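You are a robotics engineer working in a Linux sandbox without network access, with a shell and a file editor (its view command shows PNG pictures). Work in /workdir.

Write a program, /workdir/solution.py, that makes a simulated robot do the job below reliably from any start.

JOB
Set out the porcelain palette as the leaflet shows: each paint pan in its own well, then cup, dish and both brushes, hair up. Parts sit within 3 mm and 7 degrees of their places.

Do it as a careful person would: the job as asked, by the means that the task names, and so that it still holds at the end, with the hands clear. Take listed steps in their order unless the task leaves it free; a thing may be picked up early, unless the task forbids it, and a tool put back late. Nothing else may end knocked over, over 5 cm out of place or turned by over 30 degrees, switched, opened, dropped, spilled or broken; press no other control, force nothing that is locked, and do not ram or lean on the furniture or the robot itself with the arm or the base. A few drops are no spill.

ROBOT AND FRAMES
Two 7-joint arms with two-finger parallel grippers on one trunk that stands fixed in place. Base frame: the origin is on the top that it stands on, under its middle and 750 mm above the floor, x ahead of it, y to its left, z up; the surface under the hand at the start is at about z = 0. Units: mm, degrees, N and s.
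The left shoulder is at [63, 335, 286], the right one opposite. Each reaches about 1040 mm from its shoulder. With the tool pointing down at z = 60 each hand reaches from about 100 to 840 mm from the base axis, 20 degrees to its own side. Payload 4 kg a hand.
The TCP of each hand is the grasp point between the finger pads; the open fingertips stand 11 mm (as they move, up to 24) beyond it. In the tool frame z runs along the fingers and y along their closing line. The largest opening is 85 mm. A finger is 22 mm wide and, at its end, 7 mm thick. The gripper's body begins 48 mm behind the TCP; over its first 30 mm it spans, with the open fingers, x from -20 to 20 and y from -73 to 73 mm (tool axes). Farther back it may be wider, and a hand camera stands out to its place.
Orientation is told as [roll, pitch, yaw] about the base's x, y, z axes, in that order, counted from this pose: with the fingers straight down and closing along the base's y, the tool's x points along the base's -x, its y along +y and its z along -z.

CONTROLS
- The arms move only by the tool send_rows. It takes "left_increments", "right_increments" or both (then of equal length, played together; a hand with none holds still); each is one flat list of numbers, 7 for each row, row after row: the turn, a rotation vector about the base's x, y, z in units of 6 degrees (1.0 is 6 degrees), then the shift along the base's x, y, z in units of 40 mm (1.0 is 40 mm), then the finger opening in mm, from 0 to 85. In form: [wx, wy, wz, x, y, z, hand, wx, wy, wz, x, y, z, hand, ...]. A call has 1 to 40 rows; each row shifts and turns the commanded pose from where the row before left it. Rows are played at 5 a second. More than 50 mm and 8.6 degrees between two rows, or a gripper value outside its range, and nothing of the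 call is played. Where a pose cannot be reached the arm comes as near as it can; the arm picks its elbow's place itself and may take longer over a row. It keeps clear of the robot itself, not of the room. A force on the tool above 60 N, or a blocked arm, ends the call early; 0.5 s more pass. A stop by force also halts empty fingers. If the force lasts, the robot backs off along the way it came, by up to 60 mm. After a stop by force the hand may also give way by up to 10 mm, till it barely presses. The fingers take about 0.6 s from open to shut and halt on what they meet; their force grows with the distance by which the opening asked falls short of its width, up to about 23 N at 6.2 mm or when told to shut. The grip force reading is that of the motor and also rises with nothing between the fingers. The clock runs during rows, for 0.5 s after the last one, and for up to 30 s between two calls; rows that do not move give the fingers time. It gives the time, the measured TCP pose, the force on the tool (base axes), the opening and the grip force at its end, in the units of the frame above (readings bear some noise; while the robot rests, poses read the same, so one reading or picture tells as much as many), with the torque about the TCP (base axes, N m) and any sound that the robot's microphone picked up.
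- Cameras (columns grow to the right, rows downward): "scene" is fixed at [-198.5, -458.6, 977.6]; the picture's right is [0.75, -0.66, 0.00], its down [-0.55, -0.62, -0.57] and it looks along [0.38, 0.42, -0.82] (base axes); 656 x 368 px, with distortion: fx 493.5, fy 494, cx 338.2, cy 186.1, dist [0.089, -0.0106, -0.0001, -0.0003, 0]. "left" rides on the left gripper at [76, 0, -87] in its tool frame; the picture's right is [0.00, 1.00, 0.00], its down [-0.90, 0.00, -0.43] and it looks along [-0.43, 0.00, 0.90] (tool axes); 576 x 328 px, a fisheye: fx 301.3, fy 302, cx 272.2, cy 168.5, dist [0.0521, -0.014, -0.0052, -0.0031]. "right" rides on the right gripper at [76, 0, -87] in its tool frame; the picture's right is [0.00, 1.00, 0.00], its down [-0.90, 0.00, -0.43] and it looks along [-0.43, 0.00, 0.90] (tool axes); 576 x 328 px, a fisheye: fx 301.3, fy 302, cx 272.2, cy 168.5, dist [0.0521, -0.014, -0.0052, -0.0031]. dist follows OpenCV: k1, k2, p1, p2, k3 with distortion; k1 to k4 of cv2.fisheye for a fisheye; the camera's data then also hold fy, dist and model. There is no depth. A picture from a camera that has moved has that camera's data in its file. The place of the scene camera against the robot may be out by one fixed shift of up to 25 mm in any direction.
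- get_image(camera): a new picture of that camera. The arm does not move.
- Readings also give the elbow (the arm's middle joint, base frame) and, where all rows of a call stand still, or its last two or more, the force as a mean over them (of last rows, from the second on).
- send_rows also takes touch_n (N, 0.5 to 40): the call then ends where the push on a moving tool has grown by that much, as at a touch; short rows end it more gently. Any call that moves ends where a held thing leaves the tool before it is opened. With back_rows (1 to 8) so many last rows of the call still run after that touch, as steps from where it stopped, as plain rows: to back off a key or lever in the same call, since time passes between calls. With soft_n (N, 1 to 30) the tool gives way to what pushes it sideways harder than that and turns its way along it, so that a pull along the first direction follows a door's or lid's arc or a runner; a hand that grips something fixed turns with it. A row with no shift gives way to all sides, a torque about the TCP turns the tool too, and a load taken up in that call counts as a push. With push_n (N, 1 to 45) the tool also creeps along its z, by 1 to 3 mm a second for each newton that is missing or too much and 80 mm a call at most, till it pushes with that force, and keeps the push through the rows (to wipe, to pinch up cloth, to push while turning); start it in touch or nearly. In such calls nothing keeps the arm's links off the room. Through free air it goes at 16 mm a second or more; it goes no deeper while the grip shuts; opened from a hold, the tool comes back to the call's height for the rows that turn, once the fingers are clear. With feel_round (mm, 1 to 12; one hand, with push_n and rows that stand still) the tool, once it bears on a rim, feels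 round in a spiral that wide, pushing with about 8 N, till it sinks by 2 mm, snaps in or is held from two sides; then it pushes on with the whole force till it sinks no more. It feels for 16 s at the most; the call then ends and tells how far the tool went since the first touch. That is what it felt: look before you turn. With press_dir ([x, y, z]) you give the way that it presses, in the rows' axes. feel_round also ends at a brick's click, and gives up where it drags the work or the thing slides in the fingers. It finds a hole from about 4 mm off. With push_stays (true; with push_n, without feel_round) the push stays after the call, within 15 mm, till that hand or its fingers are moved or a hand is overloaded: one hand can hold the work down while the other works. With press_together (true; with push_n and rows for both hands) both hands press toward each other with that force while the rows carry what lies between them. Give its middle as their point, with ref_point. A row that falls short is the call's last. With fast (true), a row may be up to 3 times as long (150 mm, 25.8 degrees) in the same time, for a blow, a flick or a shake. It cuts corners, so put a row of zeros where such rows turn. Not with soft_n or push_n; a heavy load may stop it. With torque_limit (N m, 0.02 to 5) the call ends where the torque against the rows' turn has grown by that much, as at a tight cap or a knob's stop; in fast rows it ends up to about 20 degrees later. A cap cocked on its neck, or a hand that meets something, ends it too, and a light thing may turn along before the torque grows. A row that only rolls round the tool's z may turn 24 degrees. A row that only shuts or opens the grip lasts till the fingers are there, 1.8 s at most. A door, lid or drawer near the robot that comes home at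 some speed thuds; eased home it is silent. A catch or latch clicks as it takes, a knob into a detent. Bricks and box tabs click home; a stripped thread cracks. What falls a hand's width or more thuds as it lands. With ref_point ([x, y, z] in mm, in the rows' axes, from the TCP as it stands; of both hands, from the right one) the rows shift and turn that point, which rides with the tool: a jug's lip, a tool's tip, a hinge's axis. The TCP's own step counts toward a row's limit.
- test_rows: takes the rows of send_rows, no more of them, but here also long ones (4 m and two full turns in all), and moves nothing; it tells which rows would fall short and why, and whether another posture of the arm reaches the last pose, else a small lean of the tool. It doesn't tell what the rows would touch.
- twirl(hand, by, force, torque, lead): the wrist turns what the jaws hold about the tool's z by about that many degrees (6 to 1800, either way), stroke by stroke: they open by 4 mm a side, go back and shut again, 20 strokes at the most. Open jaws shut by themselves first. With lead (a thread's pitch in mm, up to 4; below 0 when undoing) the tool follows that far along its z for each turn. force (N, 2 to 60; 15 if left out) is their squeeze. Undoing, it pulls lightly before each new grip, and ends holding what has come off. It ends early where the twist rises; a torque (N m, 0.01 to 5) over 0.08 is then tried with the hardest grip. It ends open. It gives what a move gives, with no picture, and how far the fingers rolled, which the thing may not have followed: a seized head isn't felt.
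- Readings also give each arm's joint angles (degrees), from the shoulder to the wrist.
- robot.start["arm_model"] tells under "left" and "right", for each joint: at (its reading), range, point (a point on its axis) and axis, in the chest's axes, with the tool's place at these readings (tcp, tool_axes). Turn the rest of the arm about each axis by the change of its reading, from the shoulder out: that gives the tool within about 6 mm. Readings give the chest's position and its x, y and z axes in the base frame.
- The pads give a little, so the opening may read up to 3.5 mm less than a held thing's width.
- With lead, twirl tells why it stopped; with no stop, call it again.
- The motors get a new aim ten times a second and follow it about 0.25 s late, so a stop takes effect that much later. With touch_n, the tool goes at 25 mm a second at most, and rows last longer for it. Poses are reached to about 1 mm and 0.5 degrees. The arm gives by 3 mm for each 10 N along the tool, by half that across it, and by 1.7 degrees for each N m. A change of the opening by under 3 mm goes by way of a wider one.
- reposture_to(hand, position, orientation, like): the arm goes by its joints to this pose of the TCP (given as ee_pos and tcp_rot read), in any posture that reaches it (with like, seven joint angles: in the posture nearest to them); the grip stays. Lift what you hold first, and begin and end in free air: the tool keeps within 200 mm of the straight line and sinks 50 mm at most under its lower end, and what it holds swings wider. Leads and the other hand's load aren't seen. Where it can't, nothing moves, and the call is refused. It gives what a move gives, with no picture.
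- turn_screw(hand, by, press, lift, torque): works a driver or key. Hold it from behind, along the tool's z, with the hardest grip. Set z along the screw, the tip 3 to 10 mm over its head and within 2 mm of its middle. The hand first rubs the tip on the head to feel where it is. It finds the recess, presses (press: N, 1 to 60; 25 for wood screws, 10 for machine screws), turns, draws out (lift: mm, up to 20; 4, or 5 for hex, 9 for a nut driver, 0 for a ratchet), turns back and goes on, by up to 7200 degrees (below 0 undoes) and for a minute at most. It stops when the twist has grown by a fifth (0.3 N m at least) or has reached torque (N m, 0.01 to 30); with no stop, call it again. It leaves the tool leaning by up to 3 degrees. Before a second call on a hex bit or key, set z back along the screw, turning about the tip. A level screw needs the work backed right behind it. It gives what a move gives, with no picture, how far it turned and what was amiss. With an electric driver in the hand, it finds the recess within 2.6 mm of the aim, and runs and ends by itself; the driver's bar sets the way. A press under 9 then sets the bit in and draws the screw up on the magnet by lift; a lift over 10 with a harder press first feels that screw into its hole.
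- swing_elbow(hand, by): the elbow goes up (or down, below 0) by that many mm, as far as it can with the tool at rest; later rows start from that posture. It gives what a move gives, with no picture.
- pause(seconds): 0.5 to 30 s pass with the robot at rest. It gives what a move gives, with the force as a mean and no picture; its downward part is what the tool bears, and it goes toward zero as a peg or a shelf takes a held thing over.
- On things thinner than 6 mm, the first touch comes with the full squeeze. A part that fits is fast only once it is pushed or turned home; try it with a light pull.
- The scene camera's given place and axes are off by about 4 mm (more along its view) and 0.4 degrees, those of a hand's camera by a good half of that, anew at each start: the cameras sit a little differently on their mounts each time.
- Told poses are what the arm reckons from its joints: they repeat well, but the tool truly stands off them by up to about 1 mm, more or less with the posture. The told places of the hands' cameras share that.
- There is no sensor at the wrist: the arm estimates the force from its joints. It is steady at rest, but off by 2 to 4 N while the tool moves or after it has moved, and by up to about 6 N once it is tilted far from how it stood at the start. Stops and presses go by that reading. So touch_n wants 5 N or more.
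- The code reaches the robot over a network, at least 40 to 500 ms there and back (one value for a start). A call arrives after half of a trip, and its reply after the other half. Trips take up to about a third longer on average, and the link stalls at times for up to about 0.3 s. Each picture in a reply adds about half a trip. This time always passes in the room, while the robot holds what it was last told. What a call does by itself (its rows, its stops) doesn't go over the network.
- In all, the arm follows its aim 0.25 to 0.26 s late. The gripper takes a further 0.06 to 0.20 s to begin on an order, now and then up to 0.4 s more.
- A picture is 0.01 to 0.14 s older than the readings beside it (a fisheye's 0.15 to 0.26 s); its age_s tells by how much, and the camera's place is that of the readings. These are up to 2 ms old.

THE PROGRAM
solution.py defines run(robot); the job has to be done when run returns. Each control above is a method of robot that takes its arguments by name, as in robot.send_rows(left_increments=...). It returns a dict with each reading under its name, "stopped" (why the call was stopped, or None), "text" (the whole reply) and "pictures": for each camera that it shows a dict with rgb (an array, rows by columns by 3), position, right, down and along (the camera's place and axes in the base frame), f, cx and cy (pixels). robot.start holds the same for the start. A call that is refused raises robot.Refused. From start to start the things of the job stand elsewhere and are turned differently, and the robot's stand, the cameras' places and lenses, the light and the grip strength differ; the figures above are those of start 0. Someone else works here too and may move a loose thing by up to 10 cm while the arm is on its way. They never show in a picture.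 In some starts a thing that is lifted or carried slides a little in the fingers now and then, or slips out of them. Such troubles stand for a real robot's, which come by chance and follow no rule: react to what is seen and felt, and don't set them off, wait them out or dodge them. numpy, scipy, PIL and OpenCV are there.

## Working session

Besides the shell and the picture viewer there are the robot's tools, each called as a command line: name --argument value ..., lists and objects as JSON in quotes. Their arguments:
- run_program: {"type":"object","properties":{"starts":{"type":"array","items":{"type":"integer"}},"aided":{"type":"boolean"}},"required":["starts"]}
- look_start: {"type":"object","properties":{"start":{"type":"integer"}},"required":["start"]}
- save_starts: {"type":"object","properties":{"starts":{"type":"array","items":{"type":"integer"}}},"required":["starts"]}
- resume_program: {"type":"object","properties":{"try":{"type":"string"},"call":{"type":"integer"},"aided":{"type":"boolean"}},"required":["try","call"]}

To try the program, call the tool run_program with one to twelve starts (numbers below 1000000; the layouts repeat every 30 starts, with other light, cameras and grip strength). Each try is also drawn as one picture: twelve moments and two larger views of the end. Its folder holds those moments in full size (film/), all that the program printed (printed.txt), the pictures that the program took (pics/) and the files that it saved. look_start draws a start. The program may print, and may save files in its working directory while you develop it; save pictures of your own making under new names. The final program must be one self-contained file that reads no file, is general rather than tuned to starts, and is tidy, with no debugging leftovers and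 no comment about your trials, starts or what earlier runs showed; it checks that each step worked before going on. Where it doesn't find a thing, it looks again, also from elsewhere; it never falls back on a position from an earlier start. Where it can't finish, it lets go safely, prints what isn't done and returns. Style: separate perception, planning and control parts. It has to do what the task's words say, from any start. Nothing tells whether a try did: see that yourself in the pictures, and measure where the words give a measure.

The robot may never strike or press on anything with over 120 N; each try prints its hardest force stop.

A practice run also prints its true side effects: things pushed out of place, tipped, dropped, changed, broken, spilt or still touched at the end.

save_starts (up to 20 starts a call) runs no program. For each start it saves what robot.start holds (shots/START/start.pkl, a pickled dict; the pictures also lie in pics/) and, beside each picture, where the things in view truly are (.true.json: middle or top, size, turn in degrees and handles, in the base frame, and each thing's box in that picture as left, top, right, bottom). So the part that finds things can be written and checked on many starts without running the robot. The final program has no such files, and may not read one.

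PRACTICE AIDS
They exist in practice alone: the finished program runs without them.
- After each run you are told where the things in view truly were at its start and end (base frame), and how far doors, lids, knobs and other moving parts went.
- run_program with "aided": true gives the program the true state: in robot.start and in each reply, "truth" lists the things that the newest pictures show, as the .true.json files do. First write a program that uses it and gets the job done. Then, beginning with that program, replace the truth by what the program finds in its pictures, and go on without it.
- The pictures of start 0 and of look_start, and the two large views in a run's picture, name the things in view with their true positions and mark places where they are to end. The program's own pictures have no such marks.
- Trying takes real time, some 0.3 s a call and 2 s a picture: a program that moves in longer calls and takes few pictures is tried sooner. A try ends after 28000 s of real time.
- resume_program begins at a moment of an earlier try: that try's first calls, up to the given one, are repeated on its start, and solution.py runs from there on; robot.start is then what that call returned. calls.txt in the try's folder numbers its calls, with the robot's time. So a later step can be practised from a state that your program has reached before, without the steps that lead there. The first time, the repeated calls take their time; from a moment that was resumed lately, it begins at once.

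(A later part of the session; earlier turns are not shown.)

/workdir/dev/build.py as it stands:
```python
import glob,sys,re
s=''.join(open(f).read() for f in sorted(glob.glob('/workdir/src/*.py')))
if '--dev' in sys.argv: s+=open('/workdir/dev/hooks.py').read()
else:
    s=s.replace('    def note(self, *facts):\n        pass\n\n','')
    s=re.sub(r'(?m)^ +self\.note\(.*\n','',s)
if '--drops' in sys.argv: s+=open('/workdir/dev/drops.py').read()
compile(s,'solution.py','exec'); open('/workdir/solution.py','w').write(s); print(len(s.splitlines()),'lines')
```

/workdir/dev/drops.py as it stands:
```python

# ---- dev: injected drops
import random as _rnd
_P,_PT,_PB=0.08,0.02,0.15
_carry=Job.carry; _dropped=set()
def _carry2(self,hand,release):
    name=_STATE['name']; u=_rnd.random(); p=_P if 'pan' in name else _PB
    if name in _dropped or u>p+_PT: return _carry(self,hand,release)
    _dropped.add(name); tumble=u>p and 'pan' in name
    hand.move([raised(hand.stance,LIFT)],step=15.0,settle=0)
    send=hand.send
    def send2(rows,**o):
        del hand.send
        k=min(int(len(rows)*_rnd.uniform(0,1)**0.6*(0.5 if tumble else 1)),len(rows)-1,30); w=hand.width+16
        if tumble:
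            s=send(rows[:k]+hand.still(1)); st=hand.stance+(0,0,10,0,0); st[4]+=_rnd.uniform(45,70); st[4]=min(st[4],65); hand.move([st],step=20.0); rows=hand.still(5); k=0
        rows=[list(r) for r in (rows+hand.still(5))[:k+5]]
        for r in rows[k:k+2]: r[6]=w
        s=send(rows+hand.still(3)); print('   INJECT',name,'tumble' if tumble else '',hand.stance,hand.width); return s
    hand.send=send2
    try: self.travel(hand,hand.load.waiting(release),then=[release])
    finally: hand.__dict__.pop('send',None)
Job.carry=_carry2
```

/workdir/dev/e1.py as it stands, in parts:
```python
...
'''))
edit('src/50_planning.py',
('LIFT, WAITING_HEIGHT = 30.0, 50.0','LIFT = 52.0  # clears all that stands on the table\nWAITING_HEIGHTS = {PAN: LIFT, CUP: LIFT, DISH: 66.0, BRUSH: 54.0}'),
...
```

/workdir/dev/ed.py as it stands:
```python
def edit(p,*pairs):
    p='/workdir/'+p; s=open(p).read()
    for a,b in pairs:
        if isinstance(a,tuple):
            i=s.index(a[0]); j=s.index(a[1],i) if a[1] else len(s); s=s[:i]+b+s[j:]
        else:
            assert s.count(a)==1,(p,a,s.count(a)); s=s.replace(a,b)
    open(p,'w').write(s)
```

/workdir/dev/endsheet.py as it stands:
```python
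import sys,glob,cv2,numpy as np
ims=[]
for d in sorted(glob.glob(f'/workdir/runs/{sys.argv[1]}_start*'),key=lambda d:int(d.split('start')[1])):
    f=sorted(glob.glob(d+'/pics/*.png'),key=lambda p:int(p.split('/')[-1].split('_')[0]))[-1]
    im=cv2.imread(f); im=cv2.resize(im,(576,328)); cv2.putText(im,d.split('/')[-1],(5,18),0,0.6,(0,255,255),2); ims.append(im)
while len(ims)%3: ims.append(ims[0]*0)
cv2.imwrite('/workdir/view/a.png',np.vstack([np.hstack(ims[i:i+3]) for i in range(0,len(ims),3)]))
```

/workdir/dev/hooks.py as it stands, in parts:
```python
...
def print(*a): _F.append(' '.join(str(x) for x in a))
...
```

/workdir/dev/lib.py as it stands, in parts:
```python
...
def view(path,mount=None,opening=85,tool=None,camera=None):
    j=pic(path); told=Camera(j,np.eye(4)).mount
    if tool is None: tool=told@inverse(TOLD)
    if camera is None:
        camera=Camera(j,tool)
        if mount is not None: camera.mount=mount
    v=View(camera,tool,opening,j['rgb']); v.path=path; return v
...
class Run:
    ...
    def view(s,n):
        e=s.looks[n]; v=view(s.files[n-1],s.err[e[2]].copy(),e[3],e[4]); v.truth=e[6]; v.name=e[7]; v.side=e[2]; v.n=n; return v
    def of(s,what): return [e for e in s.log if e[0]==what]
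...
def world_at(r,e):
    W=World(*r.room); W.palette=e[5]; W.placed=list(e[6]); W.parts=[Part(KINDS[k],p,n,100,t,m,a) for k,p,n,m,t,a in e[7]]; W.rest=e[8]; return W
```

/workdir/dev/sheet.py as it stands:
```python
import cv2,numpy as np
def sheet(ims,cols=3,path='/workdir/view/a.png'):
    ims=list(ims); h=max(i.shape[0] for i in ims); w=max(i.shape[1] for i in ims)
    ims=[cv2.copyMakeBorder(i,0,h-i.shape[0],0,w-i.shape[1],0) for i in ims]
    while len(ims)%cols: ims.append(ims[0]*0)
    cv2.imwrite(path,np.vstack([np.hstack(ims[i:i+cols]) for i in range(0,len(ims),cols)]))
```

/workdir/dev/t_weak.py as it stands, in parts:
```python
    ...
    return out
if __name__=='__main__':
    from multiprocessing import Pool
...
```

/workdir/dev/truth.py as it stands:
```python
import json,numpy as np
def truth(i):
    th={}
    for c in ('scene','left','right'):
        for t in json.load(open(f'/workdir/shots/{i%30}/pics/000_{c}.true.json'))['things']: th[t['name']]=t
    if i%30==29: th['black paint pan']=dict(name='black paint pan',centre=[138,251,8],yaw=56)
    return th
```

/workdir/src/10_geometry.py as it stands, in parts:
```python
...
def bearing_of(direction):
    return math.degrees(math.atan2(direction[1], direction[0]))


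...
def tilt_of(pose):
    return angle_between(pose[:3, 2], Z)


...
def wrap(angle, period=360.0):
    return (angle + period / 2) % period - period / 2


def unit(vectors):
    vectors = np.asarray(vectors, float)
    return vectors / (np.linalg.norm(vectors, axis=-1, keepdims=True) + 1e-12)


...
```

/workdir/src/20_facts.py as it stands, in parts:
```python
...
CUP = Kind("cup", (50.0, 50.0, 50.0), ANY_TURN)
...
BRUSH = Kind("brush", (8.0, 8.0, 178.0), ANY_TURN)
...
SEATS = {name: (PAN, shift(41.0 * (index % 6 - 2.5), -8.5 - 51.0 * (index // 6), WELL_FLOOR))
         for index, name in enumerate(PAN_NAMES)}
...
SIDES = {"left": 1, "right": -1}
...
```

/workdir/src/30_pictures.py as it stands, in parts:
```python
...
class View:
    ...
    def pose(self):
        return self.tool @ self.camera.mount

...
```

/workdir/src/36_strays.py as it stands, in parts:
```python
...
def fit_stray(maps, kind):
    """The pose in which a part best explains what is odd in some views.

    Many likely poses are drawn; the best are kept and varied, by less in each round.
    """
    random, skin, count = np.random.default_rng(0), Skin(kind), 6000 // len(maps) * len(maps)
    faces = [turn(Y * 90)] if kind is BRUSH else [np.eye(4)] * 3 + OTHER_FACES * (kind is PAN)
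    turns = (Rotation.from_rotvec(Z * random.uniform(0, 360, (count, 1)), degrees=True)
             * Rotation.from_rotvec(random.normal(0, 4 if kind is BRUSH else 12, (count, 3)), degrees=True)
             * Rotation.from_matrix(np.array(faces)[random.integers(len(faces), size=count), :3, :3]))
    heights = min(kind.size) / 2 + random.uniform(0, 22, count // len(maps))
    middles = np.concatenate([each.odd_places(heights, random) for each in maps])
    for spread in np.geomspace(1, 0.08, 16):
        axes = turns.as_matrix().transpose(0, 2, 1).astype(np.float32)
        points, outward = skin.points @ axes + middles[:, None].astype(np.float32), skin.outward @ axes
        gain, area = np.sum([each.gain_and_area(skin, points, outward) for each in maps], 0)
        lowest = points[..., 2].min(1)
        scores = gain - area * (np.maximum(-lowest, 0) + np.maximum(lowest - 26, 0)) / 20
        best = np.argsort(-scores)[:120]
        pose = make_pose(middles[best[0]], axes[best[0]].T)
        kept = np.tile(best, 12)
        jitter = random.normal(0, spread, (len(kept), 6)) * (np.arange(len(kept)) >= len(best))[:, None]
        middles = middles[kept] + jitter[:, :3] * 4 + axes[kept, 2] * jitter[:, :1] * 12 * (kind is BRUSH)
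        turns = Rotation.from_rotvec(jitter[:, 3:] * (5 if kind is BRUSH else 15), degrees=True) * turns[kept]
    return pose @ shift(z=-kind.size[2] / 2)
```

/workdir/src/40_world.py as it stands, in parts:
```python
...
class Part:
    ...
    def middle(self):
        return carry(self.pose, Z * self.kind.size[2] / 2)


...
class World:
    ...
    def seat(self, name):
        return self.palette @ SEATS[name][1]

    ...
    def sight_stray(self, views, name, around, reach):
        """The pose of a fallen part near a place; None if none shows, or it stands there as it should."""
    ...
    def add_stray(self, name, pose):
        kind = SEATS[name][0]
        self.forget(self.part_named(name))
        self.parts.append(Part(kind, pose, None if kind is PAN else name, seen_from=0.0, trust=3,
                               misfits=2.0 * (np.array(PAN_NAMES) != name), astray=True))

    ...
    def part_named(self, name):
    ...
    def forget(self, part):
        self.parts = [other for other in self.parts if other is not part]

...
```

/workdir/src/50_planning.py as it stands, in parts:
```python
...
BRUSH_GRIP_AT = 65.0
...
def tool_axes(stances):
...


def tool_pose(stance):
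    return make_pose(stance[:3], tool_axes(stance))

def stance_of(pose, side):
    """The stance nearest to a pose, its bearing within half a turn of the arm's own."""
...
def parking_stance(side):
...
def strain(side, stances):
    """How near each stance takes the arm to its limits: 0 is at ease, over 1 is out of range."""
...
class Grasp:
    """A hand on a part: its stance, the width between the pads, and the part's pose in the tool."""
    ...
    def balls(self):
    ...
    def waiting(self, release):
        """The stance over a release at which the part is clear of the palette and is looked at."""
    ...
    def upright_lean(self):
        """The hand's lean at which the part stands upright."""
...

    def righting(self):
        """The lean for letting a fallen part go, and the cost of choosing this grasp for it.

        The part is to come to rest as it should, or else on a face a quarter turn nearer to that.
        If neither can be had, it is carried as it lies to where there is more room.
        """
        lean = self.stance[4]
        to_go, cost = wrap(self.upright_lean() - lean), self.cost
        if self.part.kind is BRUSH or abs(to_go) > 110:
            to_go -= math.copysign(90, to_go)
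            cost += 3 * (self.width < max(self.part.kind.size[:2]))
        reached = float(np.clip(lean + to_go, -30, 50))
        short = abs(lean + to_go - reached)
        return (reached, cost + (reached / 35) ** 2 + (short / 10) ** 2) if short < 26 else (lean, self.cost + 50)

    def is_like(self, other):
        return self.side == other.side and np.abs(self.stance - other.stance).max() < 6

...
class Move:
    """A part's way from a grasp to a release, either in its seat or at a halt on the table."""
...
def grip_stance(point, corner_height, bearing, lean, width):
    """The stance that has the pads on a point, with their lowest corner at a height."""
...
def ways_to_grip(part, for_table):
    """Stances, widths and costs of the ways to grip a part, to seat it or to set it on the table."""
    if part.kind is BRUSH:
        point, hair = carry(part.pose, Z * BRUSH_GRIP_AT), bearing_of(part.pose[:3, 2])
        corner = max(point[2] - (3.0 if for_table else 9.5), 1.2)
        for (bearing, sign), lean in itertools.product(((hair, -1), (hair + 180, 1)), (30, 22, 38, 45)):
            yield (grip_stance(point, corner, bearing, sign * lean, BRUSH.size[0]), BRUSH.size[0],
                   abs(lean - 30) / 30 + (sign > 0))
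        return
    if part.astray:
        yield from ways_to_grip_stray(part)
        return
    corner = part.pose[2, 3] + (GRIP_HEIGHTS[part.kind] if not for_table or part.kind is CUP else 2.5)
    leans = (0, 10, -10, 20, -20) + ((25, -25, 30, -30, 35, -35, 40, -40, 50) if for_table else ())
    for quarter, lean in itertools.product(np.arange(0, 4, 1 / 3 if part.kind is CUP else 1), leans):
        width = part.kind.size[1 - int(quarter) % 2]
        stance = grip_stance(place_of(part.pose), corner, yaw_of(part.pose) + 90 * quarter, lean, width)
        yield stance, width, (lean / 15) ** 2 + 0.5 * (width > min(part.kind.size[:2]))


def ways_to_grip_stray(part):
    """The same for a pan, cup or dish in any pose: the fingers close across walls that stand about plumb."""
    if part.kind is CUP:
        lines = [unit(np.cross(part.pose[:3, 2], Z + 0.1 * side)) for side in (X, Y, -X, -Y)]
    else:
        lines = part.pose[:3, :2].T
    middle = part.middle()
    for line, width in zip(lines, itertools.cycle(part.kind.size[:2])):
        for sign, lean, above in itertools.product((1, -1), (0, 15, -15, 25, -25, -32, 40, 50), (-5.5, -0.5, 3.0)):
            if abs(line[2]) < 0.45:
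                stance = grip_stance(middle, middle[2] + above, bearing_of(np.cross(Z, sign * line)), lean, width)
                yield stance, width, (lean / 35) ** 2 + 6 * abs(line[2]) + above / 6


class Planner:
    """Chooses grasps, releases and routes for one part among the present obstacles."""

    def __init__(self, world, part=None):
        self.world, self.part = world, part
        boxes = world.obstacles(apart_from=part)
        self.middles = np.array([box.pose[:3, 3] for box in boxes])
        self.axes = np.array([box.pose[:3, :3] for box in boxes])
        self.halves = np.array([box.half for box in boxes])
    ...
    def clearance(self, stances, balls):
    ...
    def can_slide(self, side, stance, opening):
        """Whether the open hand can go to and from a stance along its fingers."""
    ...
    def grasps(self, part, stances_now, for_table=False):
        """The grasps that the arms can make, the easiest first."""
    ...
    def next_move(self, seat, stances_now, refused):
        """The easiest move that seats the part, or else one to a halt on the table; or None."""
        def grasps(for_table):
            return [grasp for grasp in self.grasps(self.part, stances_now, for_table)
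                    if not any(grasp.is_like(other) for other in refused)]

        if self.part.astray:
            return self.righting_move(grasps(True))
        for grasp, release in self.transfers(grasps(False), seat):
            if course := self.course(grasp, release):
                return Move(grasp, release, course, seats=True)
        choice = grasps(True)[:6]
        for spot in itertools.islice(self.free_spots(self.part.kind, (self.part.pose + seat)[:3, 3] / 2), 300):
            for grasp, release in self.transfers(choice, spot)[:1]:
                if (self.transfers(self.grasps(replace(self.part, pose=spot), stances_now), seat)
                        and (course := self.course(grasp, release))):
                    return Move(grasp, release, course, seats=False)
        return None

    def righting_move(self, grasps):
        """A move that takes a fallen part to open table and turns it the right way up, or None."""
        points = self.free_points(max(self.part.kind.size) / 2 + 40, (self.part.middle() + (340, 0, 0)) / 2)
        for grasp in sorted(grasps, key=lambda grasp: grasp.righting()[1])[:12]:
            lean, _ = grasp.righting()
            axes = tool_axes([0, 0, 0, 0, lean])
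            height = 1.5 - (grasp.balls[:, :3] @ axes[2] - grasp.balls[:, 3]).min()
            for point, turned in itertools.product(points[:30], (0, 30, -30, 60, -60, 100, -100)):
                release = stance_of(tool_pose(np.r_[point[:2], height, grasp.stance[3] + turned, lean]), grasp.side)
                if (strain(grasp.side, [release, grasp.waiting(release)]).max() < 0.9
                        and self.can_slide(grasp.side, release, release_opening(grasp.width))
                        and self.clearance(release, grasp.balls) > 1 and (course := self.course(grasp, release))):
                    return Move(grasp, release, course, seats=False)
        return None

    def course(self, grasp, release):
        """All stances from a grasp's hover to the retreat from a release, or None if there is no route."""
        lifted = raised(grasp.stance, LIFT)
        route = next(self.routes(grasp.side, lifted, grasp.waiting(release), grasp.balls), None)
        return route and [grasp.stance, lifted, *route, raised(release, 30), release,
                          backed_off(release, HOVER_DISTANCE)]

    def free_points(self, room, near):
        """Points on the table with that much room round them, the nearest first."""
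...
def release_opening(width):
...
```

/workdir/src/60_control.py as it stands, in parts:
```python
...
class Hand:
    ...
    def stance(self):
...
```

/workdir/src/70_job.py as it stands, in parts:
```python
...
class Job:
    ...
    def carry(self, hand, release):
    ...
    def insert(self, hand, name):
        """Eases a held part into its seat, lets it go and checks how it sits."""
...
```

View /workdir/view/a.png

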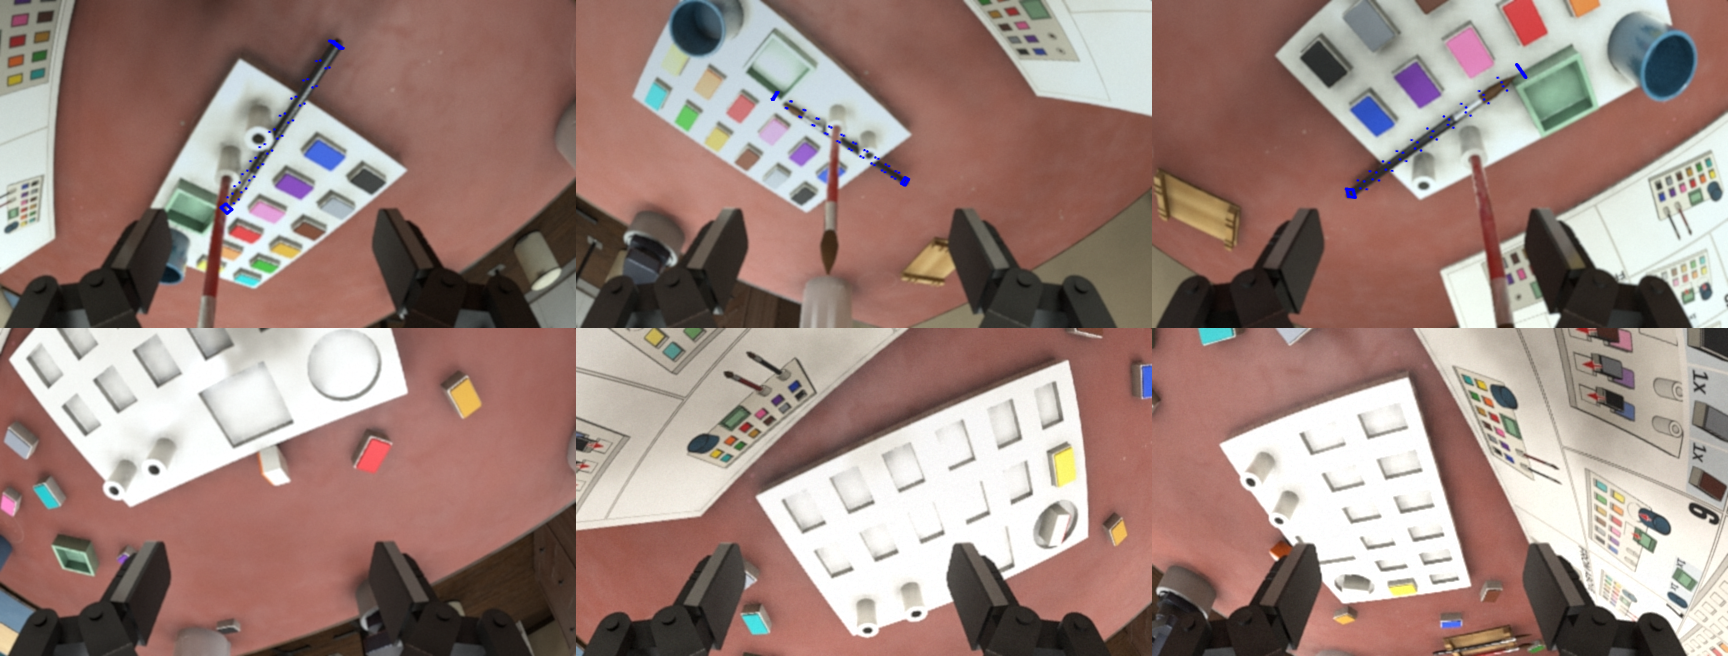

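```bash
cd /workdir/dev && cat > t_stuck.py <<'EOF'
from lib import *
now={s:parking_stance(s) for s in SIDES}
for run,name,k in (('016_start84','red pan',0),('016_start86','black brush',1),('016_start86','black brush',4),('016_start89','brown pan',1),('016_start89','brown pan',4),('016_start90','orange pan',0),('016_start90','orange pan',2),('016_start87','black pan',0),('016_start90','teal pan',0)):
    r=Run(run); e=[e for e in r.of('stray') if e[2]==name][k]; W=world_at(r,e); W.add_stray(name,e[4]); p=W.part_named(name)
    t=time.time(); P=Planner(W,p); G=P.grasps(p,now,True); m=P.next_move(W.seat(name),now,[])
    print(run,name,p.middle().round(),round(tilt_of(p.pose)),'grasps',len(G),m and (m.grasp.side,m.grasp.stance.round(),m.grasp.width,m.grasp.opening,m.release.round()),round(time.time()-t,1),'s')
    if m is None: print('    ',[(g.side,g.stance.round().tolist(),g.width,np.round(g.righting(),1).tolist()) for g in G[:4]], len(P.free_points(56,p.middle())))
EOF
python3 t_stuck.py
```

```text
016_start84 red pan [ 154. -314.   12.] 145 grasps 0 None 0.4 s
     [] 65
016_start86 black brush [ 358. -126.   18.] 90 grasps 0 None 0.2 s
     [] 146
016_start86 black brush [ 358. -128.   18.] 91 grasps 0 None 0.2 s
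     [] 145
016_start89 brown pan [459. -59.  18.] 93 grasps 51 ('left', array([459., -59.,  36.,  -0.,   0.]), 21.0, 43.0, array([450., -30.,  36.,  -0.,   0.])) 0.4 s
016_start89 brown pan [449.   0.  18.] 91 grasps 61 ('left', array([449.,   0.,  37.,  -2.,   0.]), 21.0, 43.0, array([450.,   0.,  37.,  -2.,   0.])) 0.4 s
016_start90 orange pan [267. -13.  17.] 90 grasps 0 None 0.0 s
     [] 56
016_start90 orange pan [268. -13.  17.] 88 grasps 0 None 0.0 s
     [] 56
016_start87 black pan [367. -88.  13.] 87 grasps 62 ('right', array([362., -84.,  33., 142., -32.]), 32.0, 54.0, array([420., -60.,  23., 142.,  50.])) 0.3 s
016_start90 teal pan [ 405. -124.   23.] 3 grasps 141 ('left', array([ 405., -124.,   41.,  -13.,    0.]), 21.0, 43.0, array([210., -60.,  28., -13.,   1.])) 0.7 s
```

```bash
cd /workdir/dev && cat > t_prior.py <<'EOF'
from lib import *
import lib,os
src=open('/workdir/src/36_strays.py').read()
def true(vs,name):
    return next((t for v in vs for t in v.truth or () if all(w in t['name'] for w in name.split())),None)
def one(a):
    run,i=a; r=Run(run); e=r.of('stray')[i]; vs=[r.view(n) for n in e[1]]; t=true(vs,e[2])
    if t is None or t['tilt']<5 and t['centre'][2]<11 or 'brush' in e[2]: return
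    out=[]
    for k in (0,0.5,1.0):
        exec(src.replace("        best = np.argsort(-scores)",f"        scores = scores - {k} * area * (1 - np.abs(axes[:, :, 2]).max(1))\n        best = np.argsort(-scores)"),lib.__dict__)
        W=world_at(r,e); W.forget(W.part_named(e[2])); kind=SEATS[e[2]][0]
        p=W.sight_stray(vs,e[2],e[3],50+max(kind.size)/2)
        out.append(None if p is None else (round(float(np.linalg.norm(carry(p,Z*kind.size[2]/2)-t['centre'])),1),round(tilt_of(p))))
    return run,e[1][0],e[2],t['centre'][2],t['tilt'],out
if __name__=='__main__':
    jobs=[]
    for d in sorted(glob.glob('/workdir/runs/01[1-6]_start*')):
        run=d.split('/')[-1]
        try: r=Run(run); S=r.of('stray')
        except Exception: continue
        seen=set()
        for i,e in enumerate(S):
            if e[4] is None or len(e)<9: continue
            key=(e[2],*np.round(e[4][:2,3]/25))
            if key not in seen: seen.add(key); jobs.append((run,i))
    from multiprocessing import Pool
    for o in Pool(2).map(one,jobs):
        if o: print(*o)
EOF
timeout 560 python3 t_prior.py 2>&1 | tail -50
```

```text
013_start33 27 orange pan 11.0 90 [(1.8, 81), (1.2, 80), (1.3, 81)]
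013_start33 57 teal pan 24.0 0 [(1.7, 4), (1.4, 3), (1.4, 3)]
013_start33 155 green pan 24.0 180 [(294.4, 163), (293.1, 170), (292.9, 172)]
013_start33 166 ochre pan 11.0 90 [(1.1, 94), (0.7, 93), (0.9, 93)]
013_start33 223 grey pan 28.0 51 [(205.8, 122), (206.4, 105), (206.1, 104)]
013_start33 228 grey pan 28.0 51 [(231.8, 120), (231.0, 105), (231.4, 104)]
013_start33 291 grey pan 28.0 46 [(258.4, 162), (260.0, 164), (266.0, 177)]
013_start33 294 grey pan 28.0 46 [(276.1, 151), (273.8, 176), (274.0, 177)]
013_start33 297 grey pan 28.0 46 [(315.2, 101), (316.3, 176), (313.8, 172)]
013_start33 301 grey pan 28.0 46 [(333.9, 110), (333.5, 110), (328.7, 102)]
013_start33 333 green pan 24.0 180 [(314.1, 141), (313.9, 169), (313.1, 173)]
013_start33 336 green pan 24.0 180 [(314.9, 142), (317.3, 154), (347.8, 171)]
013_start33 395 cup 41.0 0 [(16.9, 21), (11.0, 8), (10.4, 7)]
013_start33 423 dish 20.0 28 [(2.8, 27), (2.1, 19), (2.0, 7)]
013_start36 27 yellow pan 24.0 0 [(2.6, 11), (2.4, 11), (2.4, 3)]
013_start36 54 red pan 24.0 0 [(3.0, 14), (2.1, 5), (2.4, 6)]
013_start36 69 purple pan 16.0 90 [(2.3, 90), (2.5, 90), (2.6, 91)]
013_start36 122 teal pan 8.0 180 [(421.4, 90), (420.9, 92), (421.2, 91)]
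013_start36 162 green pan 24.0 0 [(2.0, 2), (1.8, 3), (1.9, 3)]
013_start36 179 brown pan 24.0 0 [(2.2, 2), (1.9, 2), (2.5, 1)]
013_start36 396 cup 25.0 90 [(5.6, 25), (5.1, 24), (5.2, 20)]
013_start36 401 cup 25.0 90 [(4.9, 94), (4.5, 3), (4.6, 2)]
013_start41 57 purple pan 24.0 0 [(1.4, 5), (1.1, 5), (1.1, 5)]
013_start41 68 blue pan 24.0 0 [(1.4, 2), (1.4, 3), (1.3, 2)]
013_start41 79 teal pan 20.0 21 [(1.5, 18), (0.6, 17), (1.5, 17)]
013_start41 126 cup 41.0 0 [(15.1, 40), (6.7, 16), (5.6, 15)]
013_start41 145 dish 22.0 36 [(2.7, 35), (2.6, 15), (5.2, 8)]
013_start45 51 pink pan 22.0 20 [(1.1, 25), (1.3, 13), (1.6, 6)]
013_start45 79 green pan 21.0 26 [(1.9, 22), (1.8, 21), (1.7, 22)]
013_start45 90 ochre pan 24.0 0 [(1.5, 7), (1.0, 4), (1.0, 5)]
013_start45 278 grey pan 17.0 0 [None, None, None]
016_start84 32 red pan 8.0 180 [(4.6, 145), (2.3, 164), (1.3, 179)]
016_start87 73 black pan 11.0 90 [(2.1, 87), (2.3, 85), (1.8, 85)]
016_start88 36 red pan 8.0 180 [(3.8, 159), (3.5, 172), (3.1, 176)]
016_start88 40 red pan 11.0 90 [(1.2, 92), (1.0, 91), (0.9, 91)]
016_start89 73 brown pan 18.0 120 [(1.3, 125), (3.5, 170), (3.5, 172)]
016_start89 78 brown pan 16.0 90 [(1.6, 93), (1.1, 90), (2.4, 91)]
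016_start89 83 brown pan 16.0 90 [(1.7, 91), (1.4, 90), (1.4, 90)]
016_start89 88 brown pan 16.0 90 [(1.0, 92), (1.6, 92), (1.1, 91)]
016_start90 27 orange pan 18.0 90 [(1.5, 90), (1.4, 90), (3.1, 88)]
016_start90 91 red pan 20.0 90 [(93.9, 91), (94.1, 90), (94.3, 90)]
016_start90 120 teal pan 24.0 0 [(1.5, 3), (1.3, 5), (1.1, 2)]
016_start90 201 orange pan 11.0 90 [(1.4, 90), (1.4, 90), (1.6, 89)]
016_start90 242 red pan 20.0 90 [(354.5, 93), (354.5, 93), (354.7, 92)]
```

```bash
cd /workdir && cat > dev/t_x.py <<'EOF'
import sys; sys.path.insert(0,'/workdir/dev')
from ed import edit
edit('src/36_strays.py',
('''        scores = gain - area * (np.maximum(-lowest, 0) + np.maximum(lowest - 26, 0)) / 20
''','''        unsupported = np.maximum(-lowest, 0) + np.maximum(lowest - 26, 0)
        on_edge = 1 - np.abs(axes[:, :, 2]).max(1)
        scores = gain - area * (unsupported / 20 + 0.3 * on_edge)
'''))
edit('src/50_planning.py',
(('    def righting(self):','    def is_like('),'''    def righting(self):
        """The lean at which to let a fallen part go, and its cost; None if no lean helps.

        The part is to come to rest as it should, or else on a face a quarter turn nearer to that.
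        """
        lean = self.stance[4]
        to_go, cost = wrap(self.upright_lean() - lean), self.cost
        if self.part.kind is BRUSH or abs(to_go) > 110:
            to_go -= math.copysign(90, to_go)
            cost += 3 * (self.width < max(self.part.kind.size[:2]))
        reached = float(np.clip(lean + to_go, -30, 50))
        short = abs(lean + to_go - reached)
        if short > 26 or abs(self.held[1, 2]) > 0.7:
            return None
        return reached, cost + (reached / 35) ** 2 + (short / 10) ** 2

'''),
(('    if part.kind is BRUSH:\n        point, hair','    corner = part.pose[2, 3] + (GRIP'),'''    if part.astray:
        yield from ways_to_grip_stray(part)
        return
    if part.kind is BRUSH:
        point, hair = carry(part.pose, Z * BRUSH_GRIP_AT), bearing_of(part.pose[:3, 2])
        corner = max(point[2] - (3.0 if for_table else 9.5), 1.2)
        for (bearing, sign), lean in itertools.product(((hair, -1), (hair + 180, 1)), (30, 22, 38, 45)):
            yield (grip_stance(point, corner, bearing, sign * lean, BRUSH.size[0]), BRUSH.size[0],
                   abs(lean - 30) / 30 + (sign > 0))
        return
'''),
(('def ways_to_grip_stray(part):','class Planner:'),'''def ways_to_grip_stray(part):
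    """The same for a part in any pose: the fingers close across walls that stand about plumb."""
    kind, axes = part.kind, part.pose[:3, :3].T
    points, heights, lines = [part.middle()], (-5.5, -0.5, 3.0), zip(axes, kind.size)
    if kind is CUP:
        lines = [(unit(np.cross(axes[2], Z + 0.1 * side)), kind.size[0]) for side in (X, Y, -X, -Y)]
    elif kind is BRUSH:
        points, heights = carry(part.pose, np.outer((85, 110, 60, 35, 15), Z)), (-5.5, -4.0, -2.5, -1.0)
        lines = [(unit(np.cross(axes[2], Z)), kind.size[0])]
    for (line, width), point, sign, above in itertools.product(lines, points, (1, -1), heights):
        cost = 6 * abs(line[2]) + above / 6 + np.linalg.norm(point - part.middle()) / 50
        for lean in (0, 15, -15, 25, -25, -32, 40, 50) if abs(line[2]) < 0.45 else ():
            stance = grip_stance(point, point[2] + above, bearing_of(np.cross(Z, sign * line)), lean, width)
            yield stance, width, cost + (lean / 35) ** 2


'''),
('return self.righting_move(grasps(True))','return self.righting_move(grasps(True), stances_now)'),
(('    def righting_move(self','    def course(self'),'''    def righting_move(self, grasps, stances_now):
        """A move that turns a fallen part the right way up, or else takes it to where that can be done; or None."""
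        for grasp in sorted(filter(Grasp.righting, grasps), key=lambda grasp: grasp.righting()[1])[:12]:
            if move := next(self.moves_to_table(grasp, grasp.righting()[0]), None):
                return move
        for grasp in grasps[:4]:
            for move in itertools.islice(self.moves_to_table(grasp, grasp.stance[4]), 40):
                moved = replace(self.part, pose=tool_pose(move.release) @ grasp.held)
                if abs(grasp.held[1, 2]) > 0.7 or any(map(Grasp.righting, self.grasps(moved, stances_now, True))):
                    return move
        return None

    def moves_to_table(self, grasp, lean):
        """Moves that let a part go on open table with the hand at a lean, the nearest first."""
        points = self.free_points(max(self.part.kind.size) / 2 + 40, (self.part.middle() + (340, 0, 0)) / 2)
        height = 1.5 - (grasp.balls[:, :3] @ tool_axes([0, 0, 0, 0, lean])[2] - grasp.balls[:, 3]).min()
        for point, turned in itertools.product(points[:30], (0, 30, -30, 60, -60, 100, -100)):
            release = stance_of(tool_pose(np.r_[point[:2], height, grasp.stance[3] + turned, lean]), grasp.side)
            if (strain(grasp.side, [release, grasp.waiting(release)]).max() < 0.9
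                    and self.can_slide(grasp.side, release, release_opening(grasp.width))
                    and self.clearance(release, grasp.balls) > 1 and (course := self.course(grasp, release))):
                yield Move(grasp, release, course, seats=False)

'''))
EOF
python3 dev/t_x.py && cd dev && sed -i 's/np.round(g.righting(),1).tolist()/g.righting()/' t_stuck.py && python3 t_stuck.py
```

```text
016_start84 red pan [ 154. -314.   12.] 145 grasps 0 None 0.3 s
     [] 65
016_start86 black brush [ 358. -126.   18.] 90 grasps 64 ('left', array([ 360., -200.,   37.,  -89.,    0.]), 8.0, 30.0, array([360., 240.,  26., -89.,  -0.])) 3.1 s
016_start86 black brush [ 358. -128.   18.] 91 grasps 64 ('left', array([ 360., -202.,   37.,  -89.,    0.]), 8.0, 30.0, array([360., 240.,  26., -89.,  -1.])) 2.9 s
016_start89 brown pan [459. -59.  18.] 93 grasps 138 ('left', array([459., -59.,  36.,  -0.,   0.]), 21.0, 43.0, array([450., -30.,  36.,  60.,   0.])) 2.0 s
016_start89 brown pan [449.   0.  18.] 91 grasps 148 ('right', array([449.,   0.,  37.,  88.,   0.]), 16.0, 38.0, array([450.,   0.,  37.,  88.,   0.])) 0.6 s
016_start90 orange pan [267. -13.  17.] 90 grasps 78 ('left', array([267., -13.,  36., -22.,   0.]), 16.0, 38.0, array([240.,  60.,  37., -22.,   0.])) 0.2 s
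016_start90 orange pan [268. -13.  17.] 88 grasps 76 ('left', array([268., -13.,  36., -20.,   0.]), 16.0, 38.0, array([240.,  60.,  38., -20.,   0.])) 0.3 s
016_start87 black pan [367. -88.  13.] 87 grasps 125 ('right', array([362., -84.,  33., 142., -32.]), 32.0, 54.0, array([420., -60.,  23., 142.,  50.])) 0.5 s
016_start90 teal pan [ 405. -124.   23.] 3 grasps 141 ('left', array([ 405., -124.,   41.,  -13.,    0.]), 21.0, 43.0, array([210., -60.,  28., -13.,   1.])) 0.6 s
```

```bash
cd /workdir && cat > dev/t_x.py <<'EOF'
import sys; sys.path.insert(0,'/workdir/dev')
from ed import edit
edit('src/50_planning.py',
('''        for grasp in grasps[:4]:
''','''        will_topple = np.abs(self.part.pose[2, :3]).max() < 0.93
        for grasp in grasps[:4]:
'''),
('if abs(grasp.held[1, 2]) > 0.7 or any(map','if will_topple or any(map'))
EOF
python3 dev/t_x.py && cd dev && python3 t_stuck.py | cut -c1-200; cd .. && python3 dev/build.py && python3 dev/lint.py; grep -n "seating" runs/016_start8[3578]/log.txt | awk '{print $1,$2,$3,$4,$5}' | grep -c . ; for s in 83 85 87 88; do tac runs/016_start$s/log.txt | sed '/^review/q' | tac | grep "seating.*brush\|^review\|END" | cut -c1-70; done
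```

```text
016_start84 red pan [ 154. -314.   12.] 145 grasps 0 None 0.4 s
     [] 65
016_start86 black brush [ 358. -126.   18.] 90 grasps 64 ('left', array([ 360., -200.,   37.,  -89.,    0.]), 8.0, 30.0, array([360., 240.,  26., -89.,  -0.])) 2.5 s
016_start86 black brush [ 358. -128.   18.] 91 grasps 64 ('left', array([ 360., -202.,   37.,  -89.,    0.]), 8.0, 30.0, array([360., 240.,  26., -89.,  -1.])) 2.3 s
016_start89 brown pan [459. -59.  18.] 93 grasps 138 ('left', array([459., -59.,  36.,  -0.,   0.]), 21.0, 43.0, array([450., -30.,  36.,  60.,   0.])) 1.4 s
016_start89 brown pan [449.   0.  18.] 91 grasps 148 ('right', array([449.,   0.,  37.,  88.,   0.]), 16.0, 38.0, array([450.,   0.,  37., 148.,   0.])) 1.5 s
016_start90 orange pan [267. -13.  17.] 90 grasps 78 ('left', array([267., -13.,  36., -22.,   0.]), 16.0, 38.0, array([240.,  60.,  37., -22.,   0.])) 0.3 s
016_start90 orange pan [268. -13.  17.] 88 grasps 76 ('left', array([268., -13.,  36., -20.,   0.]), 16.0, 38.0, array([240.,  60.,  38., -20.,   0.])) 0.3 s
016_start87 black pan [367. -88.  13.] 87 grasps 125 ('right', array([362., -84.,  33., 142., -32.]), 32.0, 54.0, array([420., -60.,  23., 142.,  50.])) 0.5 s
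016_start90 teal pan [ 405. -124.   23.] 3 grasps 141 ('left', array([ 405., -124.,   41.,  -13.,    0.]), 21.0, 43.0, array([210., -60.,  28., -13.,   1.])) 0.7 s
2279 lines
undefined set()
366
review 1075.5
   seating red brush None pic 123 0 0 [ 0.    0.    0.3  -0.01  0.02  
   seating red brush True pic 124 54 54 [-0.1   0.01 -0.18  0.27  0.72
   seating black brush True pic 123 51 56 [ 0.42 -0.2   0.35 -0.11 -0.
END 1094.6 16 cpu 62
review 657.8
   seating red brush True pic 94 45 54 [-0.22 -0.34  0.06  0.24  2.3  
   seating black brush True pic 94 47 49 [ 0.66 -0.03 -0.05  1.11 -1.7
END 689.2 16 cpu 40
review 844.4
   seating red brush True pic 111 42 54 [-0.91  1.02 -0.78  2.21  1.43
   seating black brush True pic 111 36 54 [-0.03  0.72 -0.75  0.6   0.
END 1007.1 16 cpu 53
review 997.9
   seating red brush True pic 123 23 27 [ 0.1   0.81  0.35 -0.11 -0.  
   seating black brush True pic 123 43 54 [-0.18 -0.29  0.2  -0.51 -0.
END 1049.5 16 cpu 56
```

```bash
cd /workdir && sed -i "s/p=_P if 'pan' in name else _PB/p=_P if 'pan' in name else 0.8 if 'brush' in name else _PB/; s/^_P,_PT,_PB=.*/_P,_PT,_PB=0.06,0.02,0.15/" dev/drops.py && python3 dev/build.py --dev --drops
```

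```text
2420 lines
```

run_program --starts '[91,93,94,95,96,97]' --aided true

```text
start 91: the program ran to its end; ended at 1063 s after 639 calls; force stops 0; side effects: none; picture: runs/017_start91/film.png
truly, at the start (base frame, mm): porcelain palette middle [387.0, 159.0, 23.0], turned 88.0 degrees; yellow paint pan middle [347.0, -239.0, 8.0], turned -150.0 degrees; orange paint pan middle [251.0, 259.0, 8.0], turned -137.0 degrees; red paint pan middle [246.0, 120.0, 8.0], turned 25.0 degrees; pink paint pan middle [216.0, 422.0, 8.0], turned -36.0 degrees; purple paint pan middle [430.0, 578.0, 8.0], turned 10.0 degrees; blue paint pan middle [174.0, -28.0, 8.0], turned 172.0 degrees; teal paint pan middle [191.0, 204.0, 8.0], turned -159.0 degrees; green paint pan middle [220.0, -22.0, 8.0], turned -84.0 degrees; ochre paint pan middle [309.0, -112.0, 8.0], turned -120.0 degrees; brown paint pan middle [366.0, -84.0, 8.0], turned -125.0 degrees; grey paint pan middle [351.0, 460.0, 8.0], turned 5.0 degrees; black paint pan middle [472.0, 353.0, 8.0], turned 167.0 degrees; water cup middle [585.0, 498.0, 25.0], turned 74.0 degrees; mixing dish middle [374.0, 384.0, 10.0], turned 41.0 degrees; red mop brush middle [477.0, -236.0, 20.0], turned -81.0 degrees
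truly, at the end (base frame, mm): porcelain palette middle [387.0, 159.0, 23.0], turned 88.0 degrees; yellow paint pan middle [392.0, 56.0, 17.0], turned -92.0 degrees; orange paint pan middle [394.0, 97.0, 17.0], turned -92.0 degrees; red paint pan middle [395.0, 139.0, 17.0], turned -92.0 degrees; pink paint pan middle [396.0, 179.0, 17.0], turned -92.0 degrees; purple paint pan middle [397.0, 221.0, 17.0], turned -91.0 degrees; blue paint pan middle [399.0, 261.0, 17.0], turned -91.0 degrees; teal paint pan middle [444.0, 55.0, 17.0], turned 88.0 degrees; green paint pan middle [445.0, 96.0, 17.0], turned -92.0 degrees; ochre paint pan middle [446.0, 137.0, 17.0], turned -92.0 degrees; brown paint pan middle [447.0, 178.0, 17.0], turned -92.0 degrees; grey paint pan middle [449.0, 219.0, 17.0], turned -91.0 degrees; black paint pan middle [450.0, 260.0, 17.0], turned 89.0 degrees; water cup middle [333.0, 68.0, 35.0], turned 70.0 degrees; mixing dish middle [335.0, 143.0, 20.0], turned -2.0 degrees; red mop brush middle [339.0, 215.0, 105.0], turned 90.0 degrees

start 93: the program ran to its end; ended at 856 s after 516 calls; force stops 0; side effects: none; picture: runs/017_start93/film.png
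truly, at the start (base frame, mm): porcelain palette middle [388.0, 62.0, 23.0], turned -91.0 degrees; yellow paint pan middle [264.0, -421.0, 8.0], turned -7.0 degrees; orange paint pan middle [223.0, 62.0, 8.0], turned 54.0 degrees; red paint pan middle [302.0, -147.0, 8.0], turned 118.0 degrees; pink paint pan middle [252.0, 164.0, 8.0], turned -9.0 degrees; purple paint pan middle [138.0, 327.0, 8.0], turned -95.0 degrees; blue paint pan middle [384.0, -198.0, 8.0], turned 154.0 degrees; teal paint pan middle [227.0, -22.0, 8.0], turned -50.0 degrees; green paint pan middle [456.0, -293.0, 8.0], turned 105.0 degrees; ochre paint pan middle [464.0, -125.0, 8.0], turned 108.0 degrees; brown paint pan middle [182.0, -113.0, 8.0], turned -173.0 degrees; grey paint pan middle [412.0, 320.0, 8.0], turned -68.0 degrees; black paint pan middle [546.0, 248.0, 8.0], turned 31.0 degrees; water cup middle [450.0, 384.0, 25.0], turned -71.0 degrees; mixing dish middle [187.0, 217.0, 10.0], turned -108.0 degrees; red mop brush middle [262.0, -311.0, 20.0], turned -95.0 degrees
truly, at the end (base frame, mm): porcelain palette middle [394.0, 148.0, 23.0], turned -91.0 degrees; yellow paint pan middle [387.0, 251.0, 17.0], turned -92.0 degrees; orange paint pan middle [387.0, 210.0, 17.0], turned 89.0 degrees; red paint pan middle [386.0, 168.0, 17.0], turned 89.0 degrees; pink paint pan middle [385.0, 127.0, 17.0], turned -91.0 degrees; purple paint pan middle [385.0, 87.0, 17.0], turned -91.0 degrees; blue paint pan middle [384.0, 45.0, 17.0], turned 90.0 degrees; teal paint pan middle [336.0, 252.0, 20.0], turned -91.0 degrees; green paint pan middle [335.0, 210.0, 17.0], turned 88.0 degrees; ochre paint pan middle [334.0, 169.0, 17.0], turned 89.0 degrees; brown paint pan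 middle [335.0, 128.0, 17.0], turned -91.0 degrees; grey paint pan middle [334.0, 87.0, 17.0], turned -91.0 degrees; black paint pan middle [333.0, 46.0, 17.0], turned 90.0 degrees; water cup middle [446.0, 239.0, 35.0], turned -72.0 degrees; mixing dish middle [445.0, 166.0, 20.0], turned -91.0 degrees; red mop brush middle [445.0, 92.0, 105.0], turned -120.0 degrees

start 94: the program ran to its end; ended at 693 s after 448 calls; force stops 0; side effects: none; picture: runs/017_start94/film.png
truly, at the start (base frame, mm): porcelain palette middle [309.0, -25.0, 23.0], turned 21.0 degrees; yellow paint pan middle [443.0, -380.0, 8.0], turned 69.0 degrees; orange paint pan middle [242.0, 139.0, 8.0], turned -153.0 degrees; red paint pan middle [350.0, -203.0, 8.0], turned 177.0 degrees; pink paint pan middle [375.0, 218.0, 8.0], turned -82.0 degrees; purple paint pan middle [447.0, 283.0, 8.0], turned -176.0 degrees; blue paint pan middle [274.0, -262.0, 8.0], turned 60.0 degrees; teal paint pan middle [350.0, 362.0, 8.0], turned 46.0 degrees; green paint pan middle [505.0, -359.0, 8.0], turned 129.0 degrees; ochre paint pan middle [191.0, -226.0, 8.0], turned -45.0 degrees; brown paint pan middle [433.0, -225.0, 8.0], turned -124.0 degrees; grey paint pan middle [411.0, 167.0, 8.0], turned 67.0 degrees; black paint pan middle [298.0, 291.0, 8.0], turned 24.0 degrees; water cup middle [558.0, 301.0, 25.0], turned 15.0 degrees; mixing dish middle [306.0, 206.0, 10.0], turned 64.0 degrees; red mop brush middle [308.0, -386.0, 20.0], turned -98.0 degrees
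truly, at the end (base frame, mm): porcelain palette middle [309.0, -25.0, 23.0], turned 21.0 degrees; yellow paint pan middle [216.0, -70.0, 17.0], turned -159.0 degrees; orange paint pan middle [254.0, -55.0, 17.0], turned -159.0 degrees; red paint pan middle [293.0, -40.0, 17.0], turned -159.0 degrees; pink paint pan middle [331.0, -26.0, 17.0], turned -159.0 degrees; purple paint pan middle [369.0, -11.0, 17.0], turned -159.0 degrees; blue paint pan middle [408.0, 3.0, 17.0], turned 21.0 degrees; teal paint pan middle [234.0, -117.0, 17.0], turned 20.0 degrees; green paint pan middle [272.0, -102.0, 17.0], turned -160.0 degrees; ochre paint pan middle [310.0, -88.0, 17.0], turned 20.0 degrees; brown paint pan middle [349.0, -74.0, 17.0], turned -159.0 degrees; grey paint pan middle [387.0, -59.0, 17.0], turned 21.0 degrees; black paint pan middle [425.0, -44.0, 17.0], turned 21.0 degrees; water cup middle [204.0, -10.0, 35.0], turned 21.0 degrees; mixing dish middle [274.0, 17.0, 20.0], turned 21.0 degrees; red mop brush middle [343.0, 43.0, 105.0], turned -120.0 degrees

start 95: the program ran to its end; ended at 2711 s after 1525 calls; force stops 0; side effects: none; picture: runs/017_start95/film.png
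truly, at the start (base frame, mm): porcelain palette middle [370.0, -140.0, 23.0], turned -90.0 degrees; yellow paint pan middle [422.0, -337.0, 8.0], turned 107.0 degrees; orange paint pan middle [434.0, 206.0, 8.0], turned 144.0 degrees; red paint pan middle [541.0, -417.0, 8.0], turned -44.0 degrees; pink paint pan middle [146.0, -98.0, 8.0], turned -129.0 degrees; purple paint pan middle [493.0, 170.0, 8.0], turned -120.0 degrees; blue paint pan middle [490.0, -129.0, 8.0], turned -47.0 degrees; teal paint pan middle [370.0, 207.0, 8.0], turned 44.0 degrees; green paint pan middle [496.0, -247.0, 8.0], turned -172.0 degrees; ochre paint pan middle [172.0, -426.0, 8.0], turned 60.0 degrees; brown paint pan middle [219.0, -263.0, 8.0], turned -144.0 degrees; grey paint pan middle [447.0, 120.0, 8.0], turned 60.0 degrees; black paint pan middle [224.0, 281.0, 8.0], turned 55.0 degrees; water cup middle [136.0, 165.0, 25.0], turned 163.0 degrees; mixing dish middle [226.0, 40.0, 10.0], turned -45.0 degrees; red mop brush middle [331.0, -525.0, 20.0], turned -94.0 degrees
truly, at the end (base frame, mm): porcelain palette middle [341.0, -133.0, 23.0], turned -89.0 degrees; yellow paint pan middle [331.0, -30.0, 17.0], turned 91.0 degrees; red paint pan middle [332.0, -113.0, 17.0], turned 91.0 degrees; pink paint pan middle [332.0, -154.0, 17.0], turned -90.0 degrees; purple paint pan middle [333.0, -194.0, 17.0], turned -89.0 degrees; blue paint pan middle [334.0, -236.0, 17.0], turned -89.0 degrees; teal paint pan middle [280.0, -31.0, 17.0], turned 91.0 degrees; green paint pan middle [280.0, -72.0, 17.0], turned -89.0 degrees; ochre paint pan middle [281.0, -113.0, 17.0], turned 91.0 degrees; brown paint pan middle [282.0, -154.0, 17.0], turned -89.0 degrees; grey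 paint pan middle [282.0, -195.0, 17.0], turned 91.0 degrees; black paint pan middle [282.0, -236.0, 17.0], turned 91.0 degrees; water cup middle [391.0, -40.0, 35.0], turned 163.0 degrees; mixing dish middle [323.0, -95.0, 35.0], turned -75.0 degrees; red mop brush middle [393.0, -189.0, 105.0], turned -164.0 degrees; black quill brush middle [392.0, -230.0, 105.0], turned -30.0 degrees

start 96: the program ran to its end; ended at 989 s after 617 calls; force stops 0; side effects: none; picture: runs/017_start96/film.png
truly, at the start (base frame, mm): porcelain palette middle [292.0, 150.0, 23.0], turned -79.0 degrees; yellow paint pan middle [119.0, 26.0, 8.0], turned 112.0 degrees; orange paint pan middle [441.0, 261.0, 8.0], turned 156.0 degrees; red paint pan middle [391.0, -118.0, 8.0], turned -60.0 degrees; pink paint pan middle [446.0, 109.0, 8.0], turned -39.0 degrees; purple paint pan middle [76.0, 418.0, 8.0], turned -13.0 degrees; blue paint pan middle [307.0, -352.0, 8.0], turned -81.0 degrees; teal paint pan middle [438.0, 511.0, 8.0], turned -37.0 degrees; green paint pan middle [432.0, -41.0, 8.0], turned 36.0 degrees; ochre paint pan middle [407.0, -202.0, 8.0], turned 154.0 degrees; brown paint pan middle [216.0, -98.0, 8.0], turned 48.0 degrees; grey paint pan middle [260.0, 386.0, 8.0], turned -78.0 degrees; black paint pan middle [265.0, 453.0, 8.0], turned -52.0 degrees; water cup middle [344.0, 380.0, 25.0], turned 33.0 degrees; mixing dish middle [317.0, 553.0, 10.0], turned 179.0 degrees; red mop brush middle [280.0, -221.0, 20.0], turned -63.0 degrees
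truly, at the end (base frame, mm): porcelain palette middle [223.0, 178.0, 23.0], turned -80.0 degrees; yellow paint pan middle [196.0, 277.0, 17.0], turned 101.0 degrees; orange paint pan middle [203.0, 236.0, 17.0], turned 100.0 degrees; red paint pan middle [211.0, 197.0, 17.0], turned -79.0 degrees; pink paint pan middle [218.0, 156.0, 17.0], turned -80.0 degrees; purple paint pan middle [225.0, 116.0, 17.0], turned 101.0 degrees; blue paint pan middle [233.0, 76.0, 17.0], turned -80.0 degrees; teal paint pan middle [145.0, 268.0, 17.0], turned -80.0 degrees; green paint pan middle [153.0, 227.0, 17.0], turned 100.0 degrees; ochre paint pan middle [161.0, 187.0, 17.0], turned 100.0 degrees; brown paint pan middle [168.0, 146.0, 17.0], turned 100.0 degrees; grey paint pan middle [176.0, 106.0, 17.0], turned -79.0 degrees; black paint pan middle [183.0, 66.0, 17.0], turned -80.0 degrees; water cup middle [257.0, 277.0, 35.0], turned 28.0 degrees; mixing dish middle [271.0, 205.0, 20.0], turned 101.0 degrees; red mop brush middle [284.0, 132.0, 105.0], turned 75.0 degrees

start 97: the program ran to its end; ended at 869 s after 515 calls; force stops 0; side effects: none; picture: runs/017_start97/film.png
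truly, at the start (base frame, mm): porcelain palette middle [381.0, 100.0, 23.0], turned -10.0 degrees; yellow paint pan middle [498.0, -49.0, 8.0], turned 171.0 degrees; orange paint pan middle [199.0, 477.0, 8.0], turned -158.0 degrees; red paint pan middle [240.0, -134.0, 8.0], turned -3.0 degrees; pink paint pan middle [201.0, -28.0, 8.0], turned -139.0 degrees; purple paint pan middle [408.0, 509.0, 8.0], turned -41.0 degrees; blue paint pan middle [419.0, -203.0, 8.0], turned 95.0 degrees; teal paint pan middle [401.0, 271.0, 8.0], turned -98.0 degrees; green paint pan middle [389.0, -70.0, 8.0], turned 43.0 degrees; ochre paint pan middle [319.0, -53.0, 8.0], turned -133.0 degrees; brown paint pan middle [446.0, -149.0, 8.0], turned -2.0 degrees; grey paint pan middle [557.0, 426.0, 8.0], turned 27.0 degrees; black paint pan middle [353.0, 301.0, 8.0], turned 21.0 degrees; water cup middle [209.0, 356.0, 25.0], turned 2.0 degrees; mixing dish middle [544.0, 334.0, 10.0], turned -173.0 degrees; red mop brush middle [298.0, -264.0, 20.0], turned -86.0 degrees
truly, at the end (base frame, mm): porcelain palette middle [381.0, 100.0, 23.0], turned -10.0 degrees; yellow paint pan middle [279.0, 109.0, 17.0], turned 170.0 degrees; orange paint pan middle [319.0, 102.0, 17.0], turned 170.0 degrees; red paint pan middle [359.0, 95.0, 17.0], turned -9.0 degrees; pink paint pan middle [400.0, 88.0, 17.0], turned 170.0 degrees; purple paint pan middle [440.0, 82.0, 17.0], turned -10.0 degrees; blue paint pan middle [481.0, 74.0, 17.0], turned 170.0 degrees; teal paint pan middle [270.0, 58.0, 17.0], turned 171.0 degrees; green paint pan middle [310.0, 52.0, 17.0], turned -10.0 degrees; ochre paint pan middle [352.0, 45.0, 17.0], turned 171.0 degrees; brown paint pan middle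 [391.0, 38.0, 17.0], turned -9.0 degrees; grey paint pan middle [432.0, 31.0, 17.0], turned -9.0 degrees; black paint pan middle [473.0, 24.0, 17.0], turned -9.0 degrees; water cup middle [299.0, 165.0, 35.0], turned 7.0 degrees; mixing dish middle [373.0, 154.0, 20.0], turned -100.0 degrees; red mop brush middle [445.0, 141.0, 105.0], turned -179.0 degrees
```

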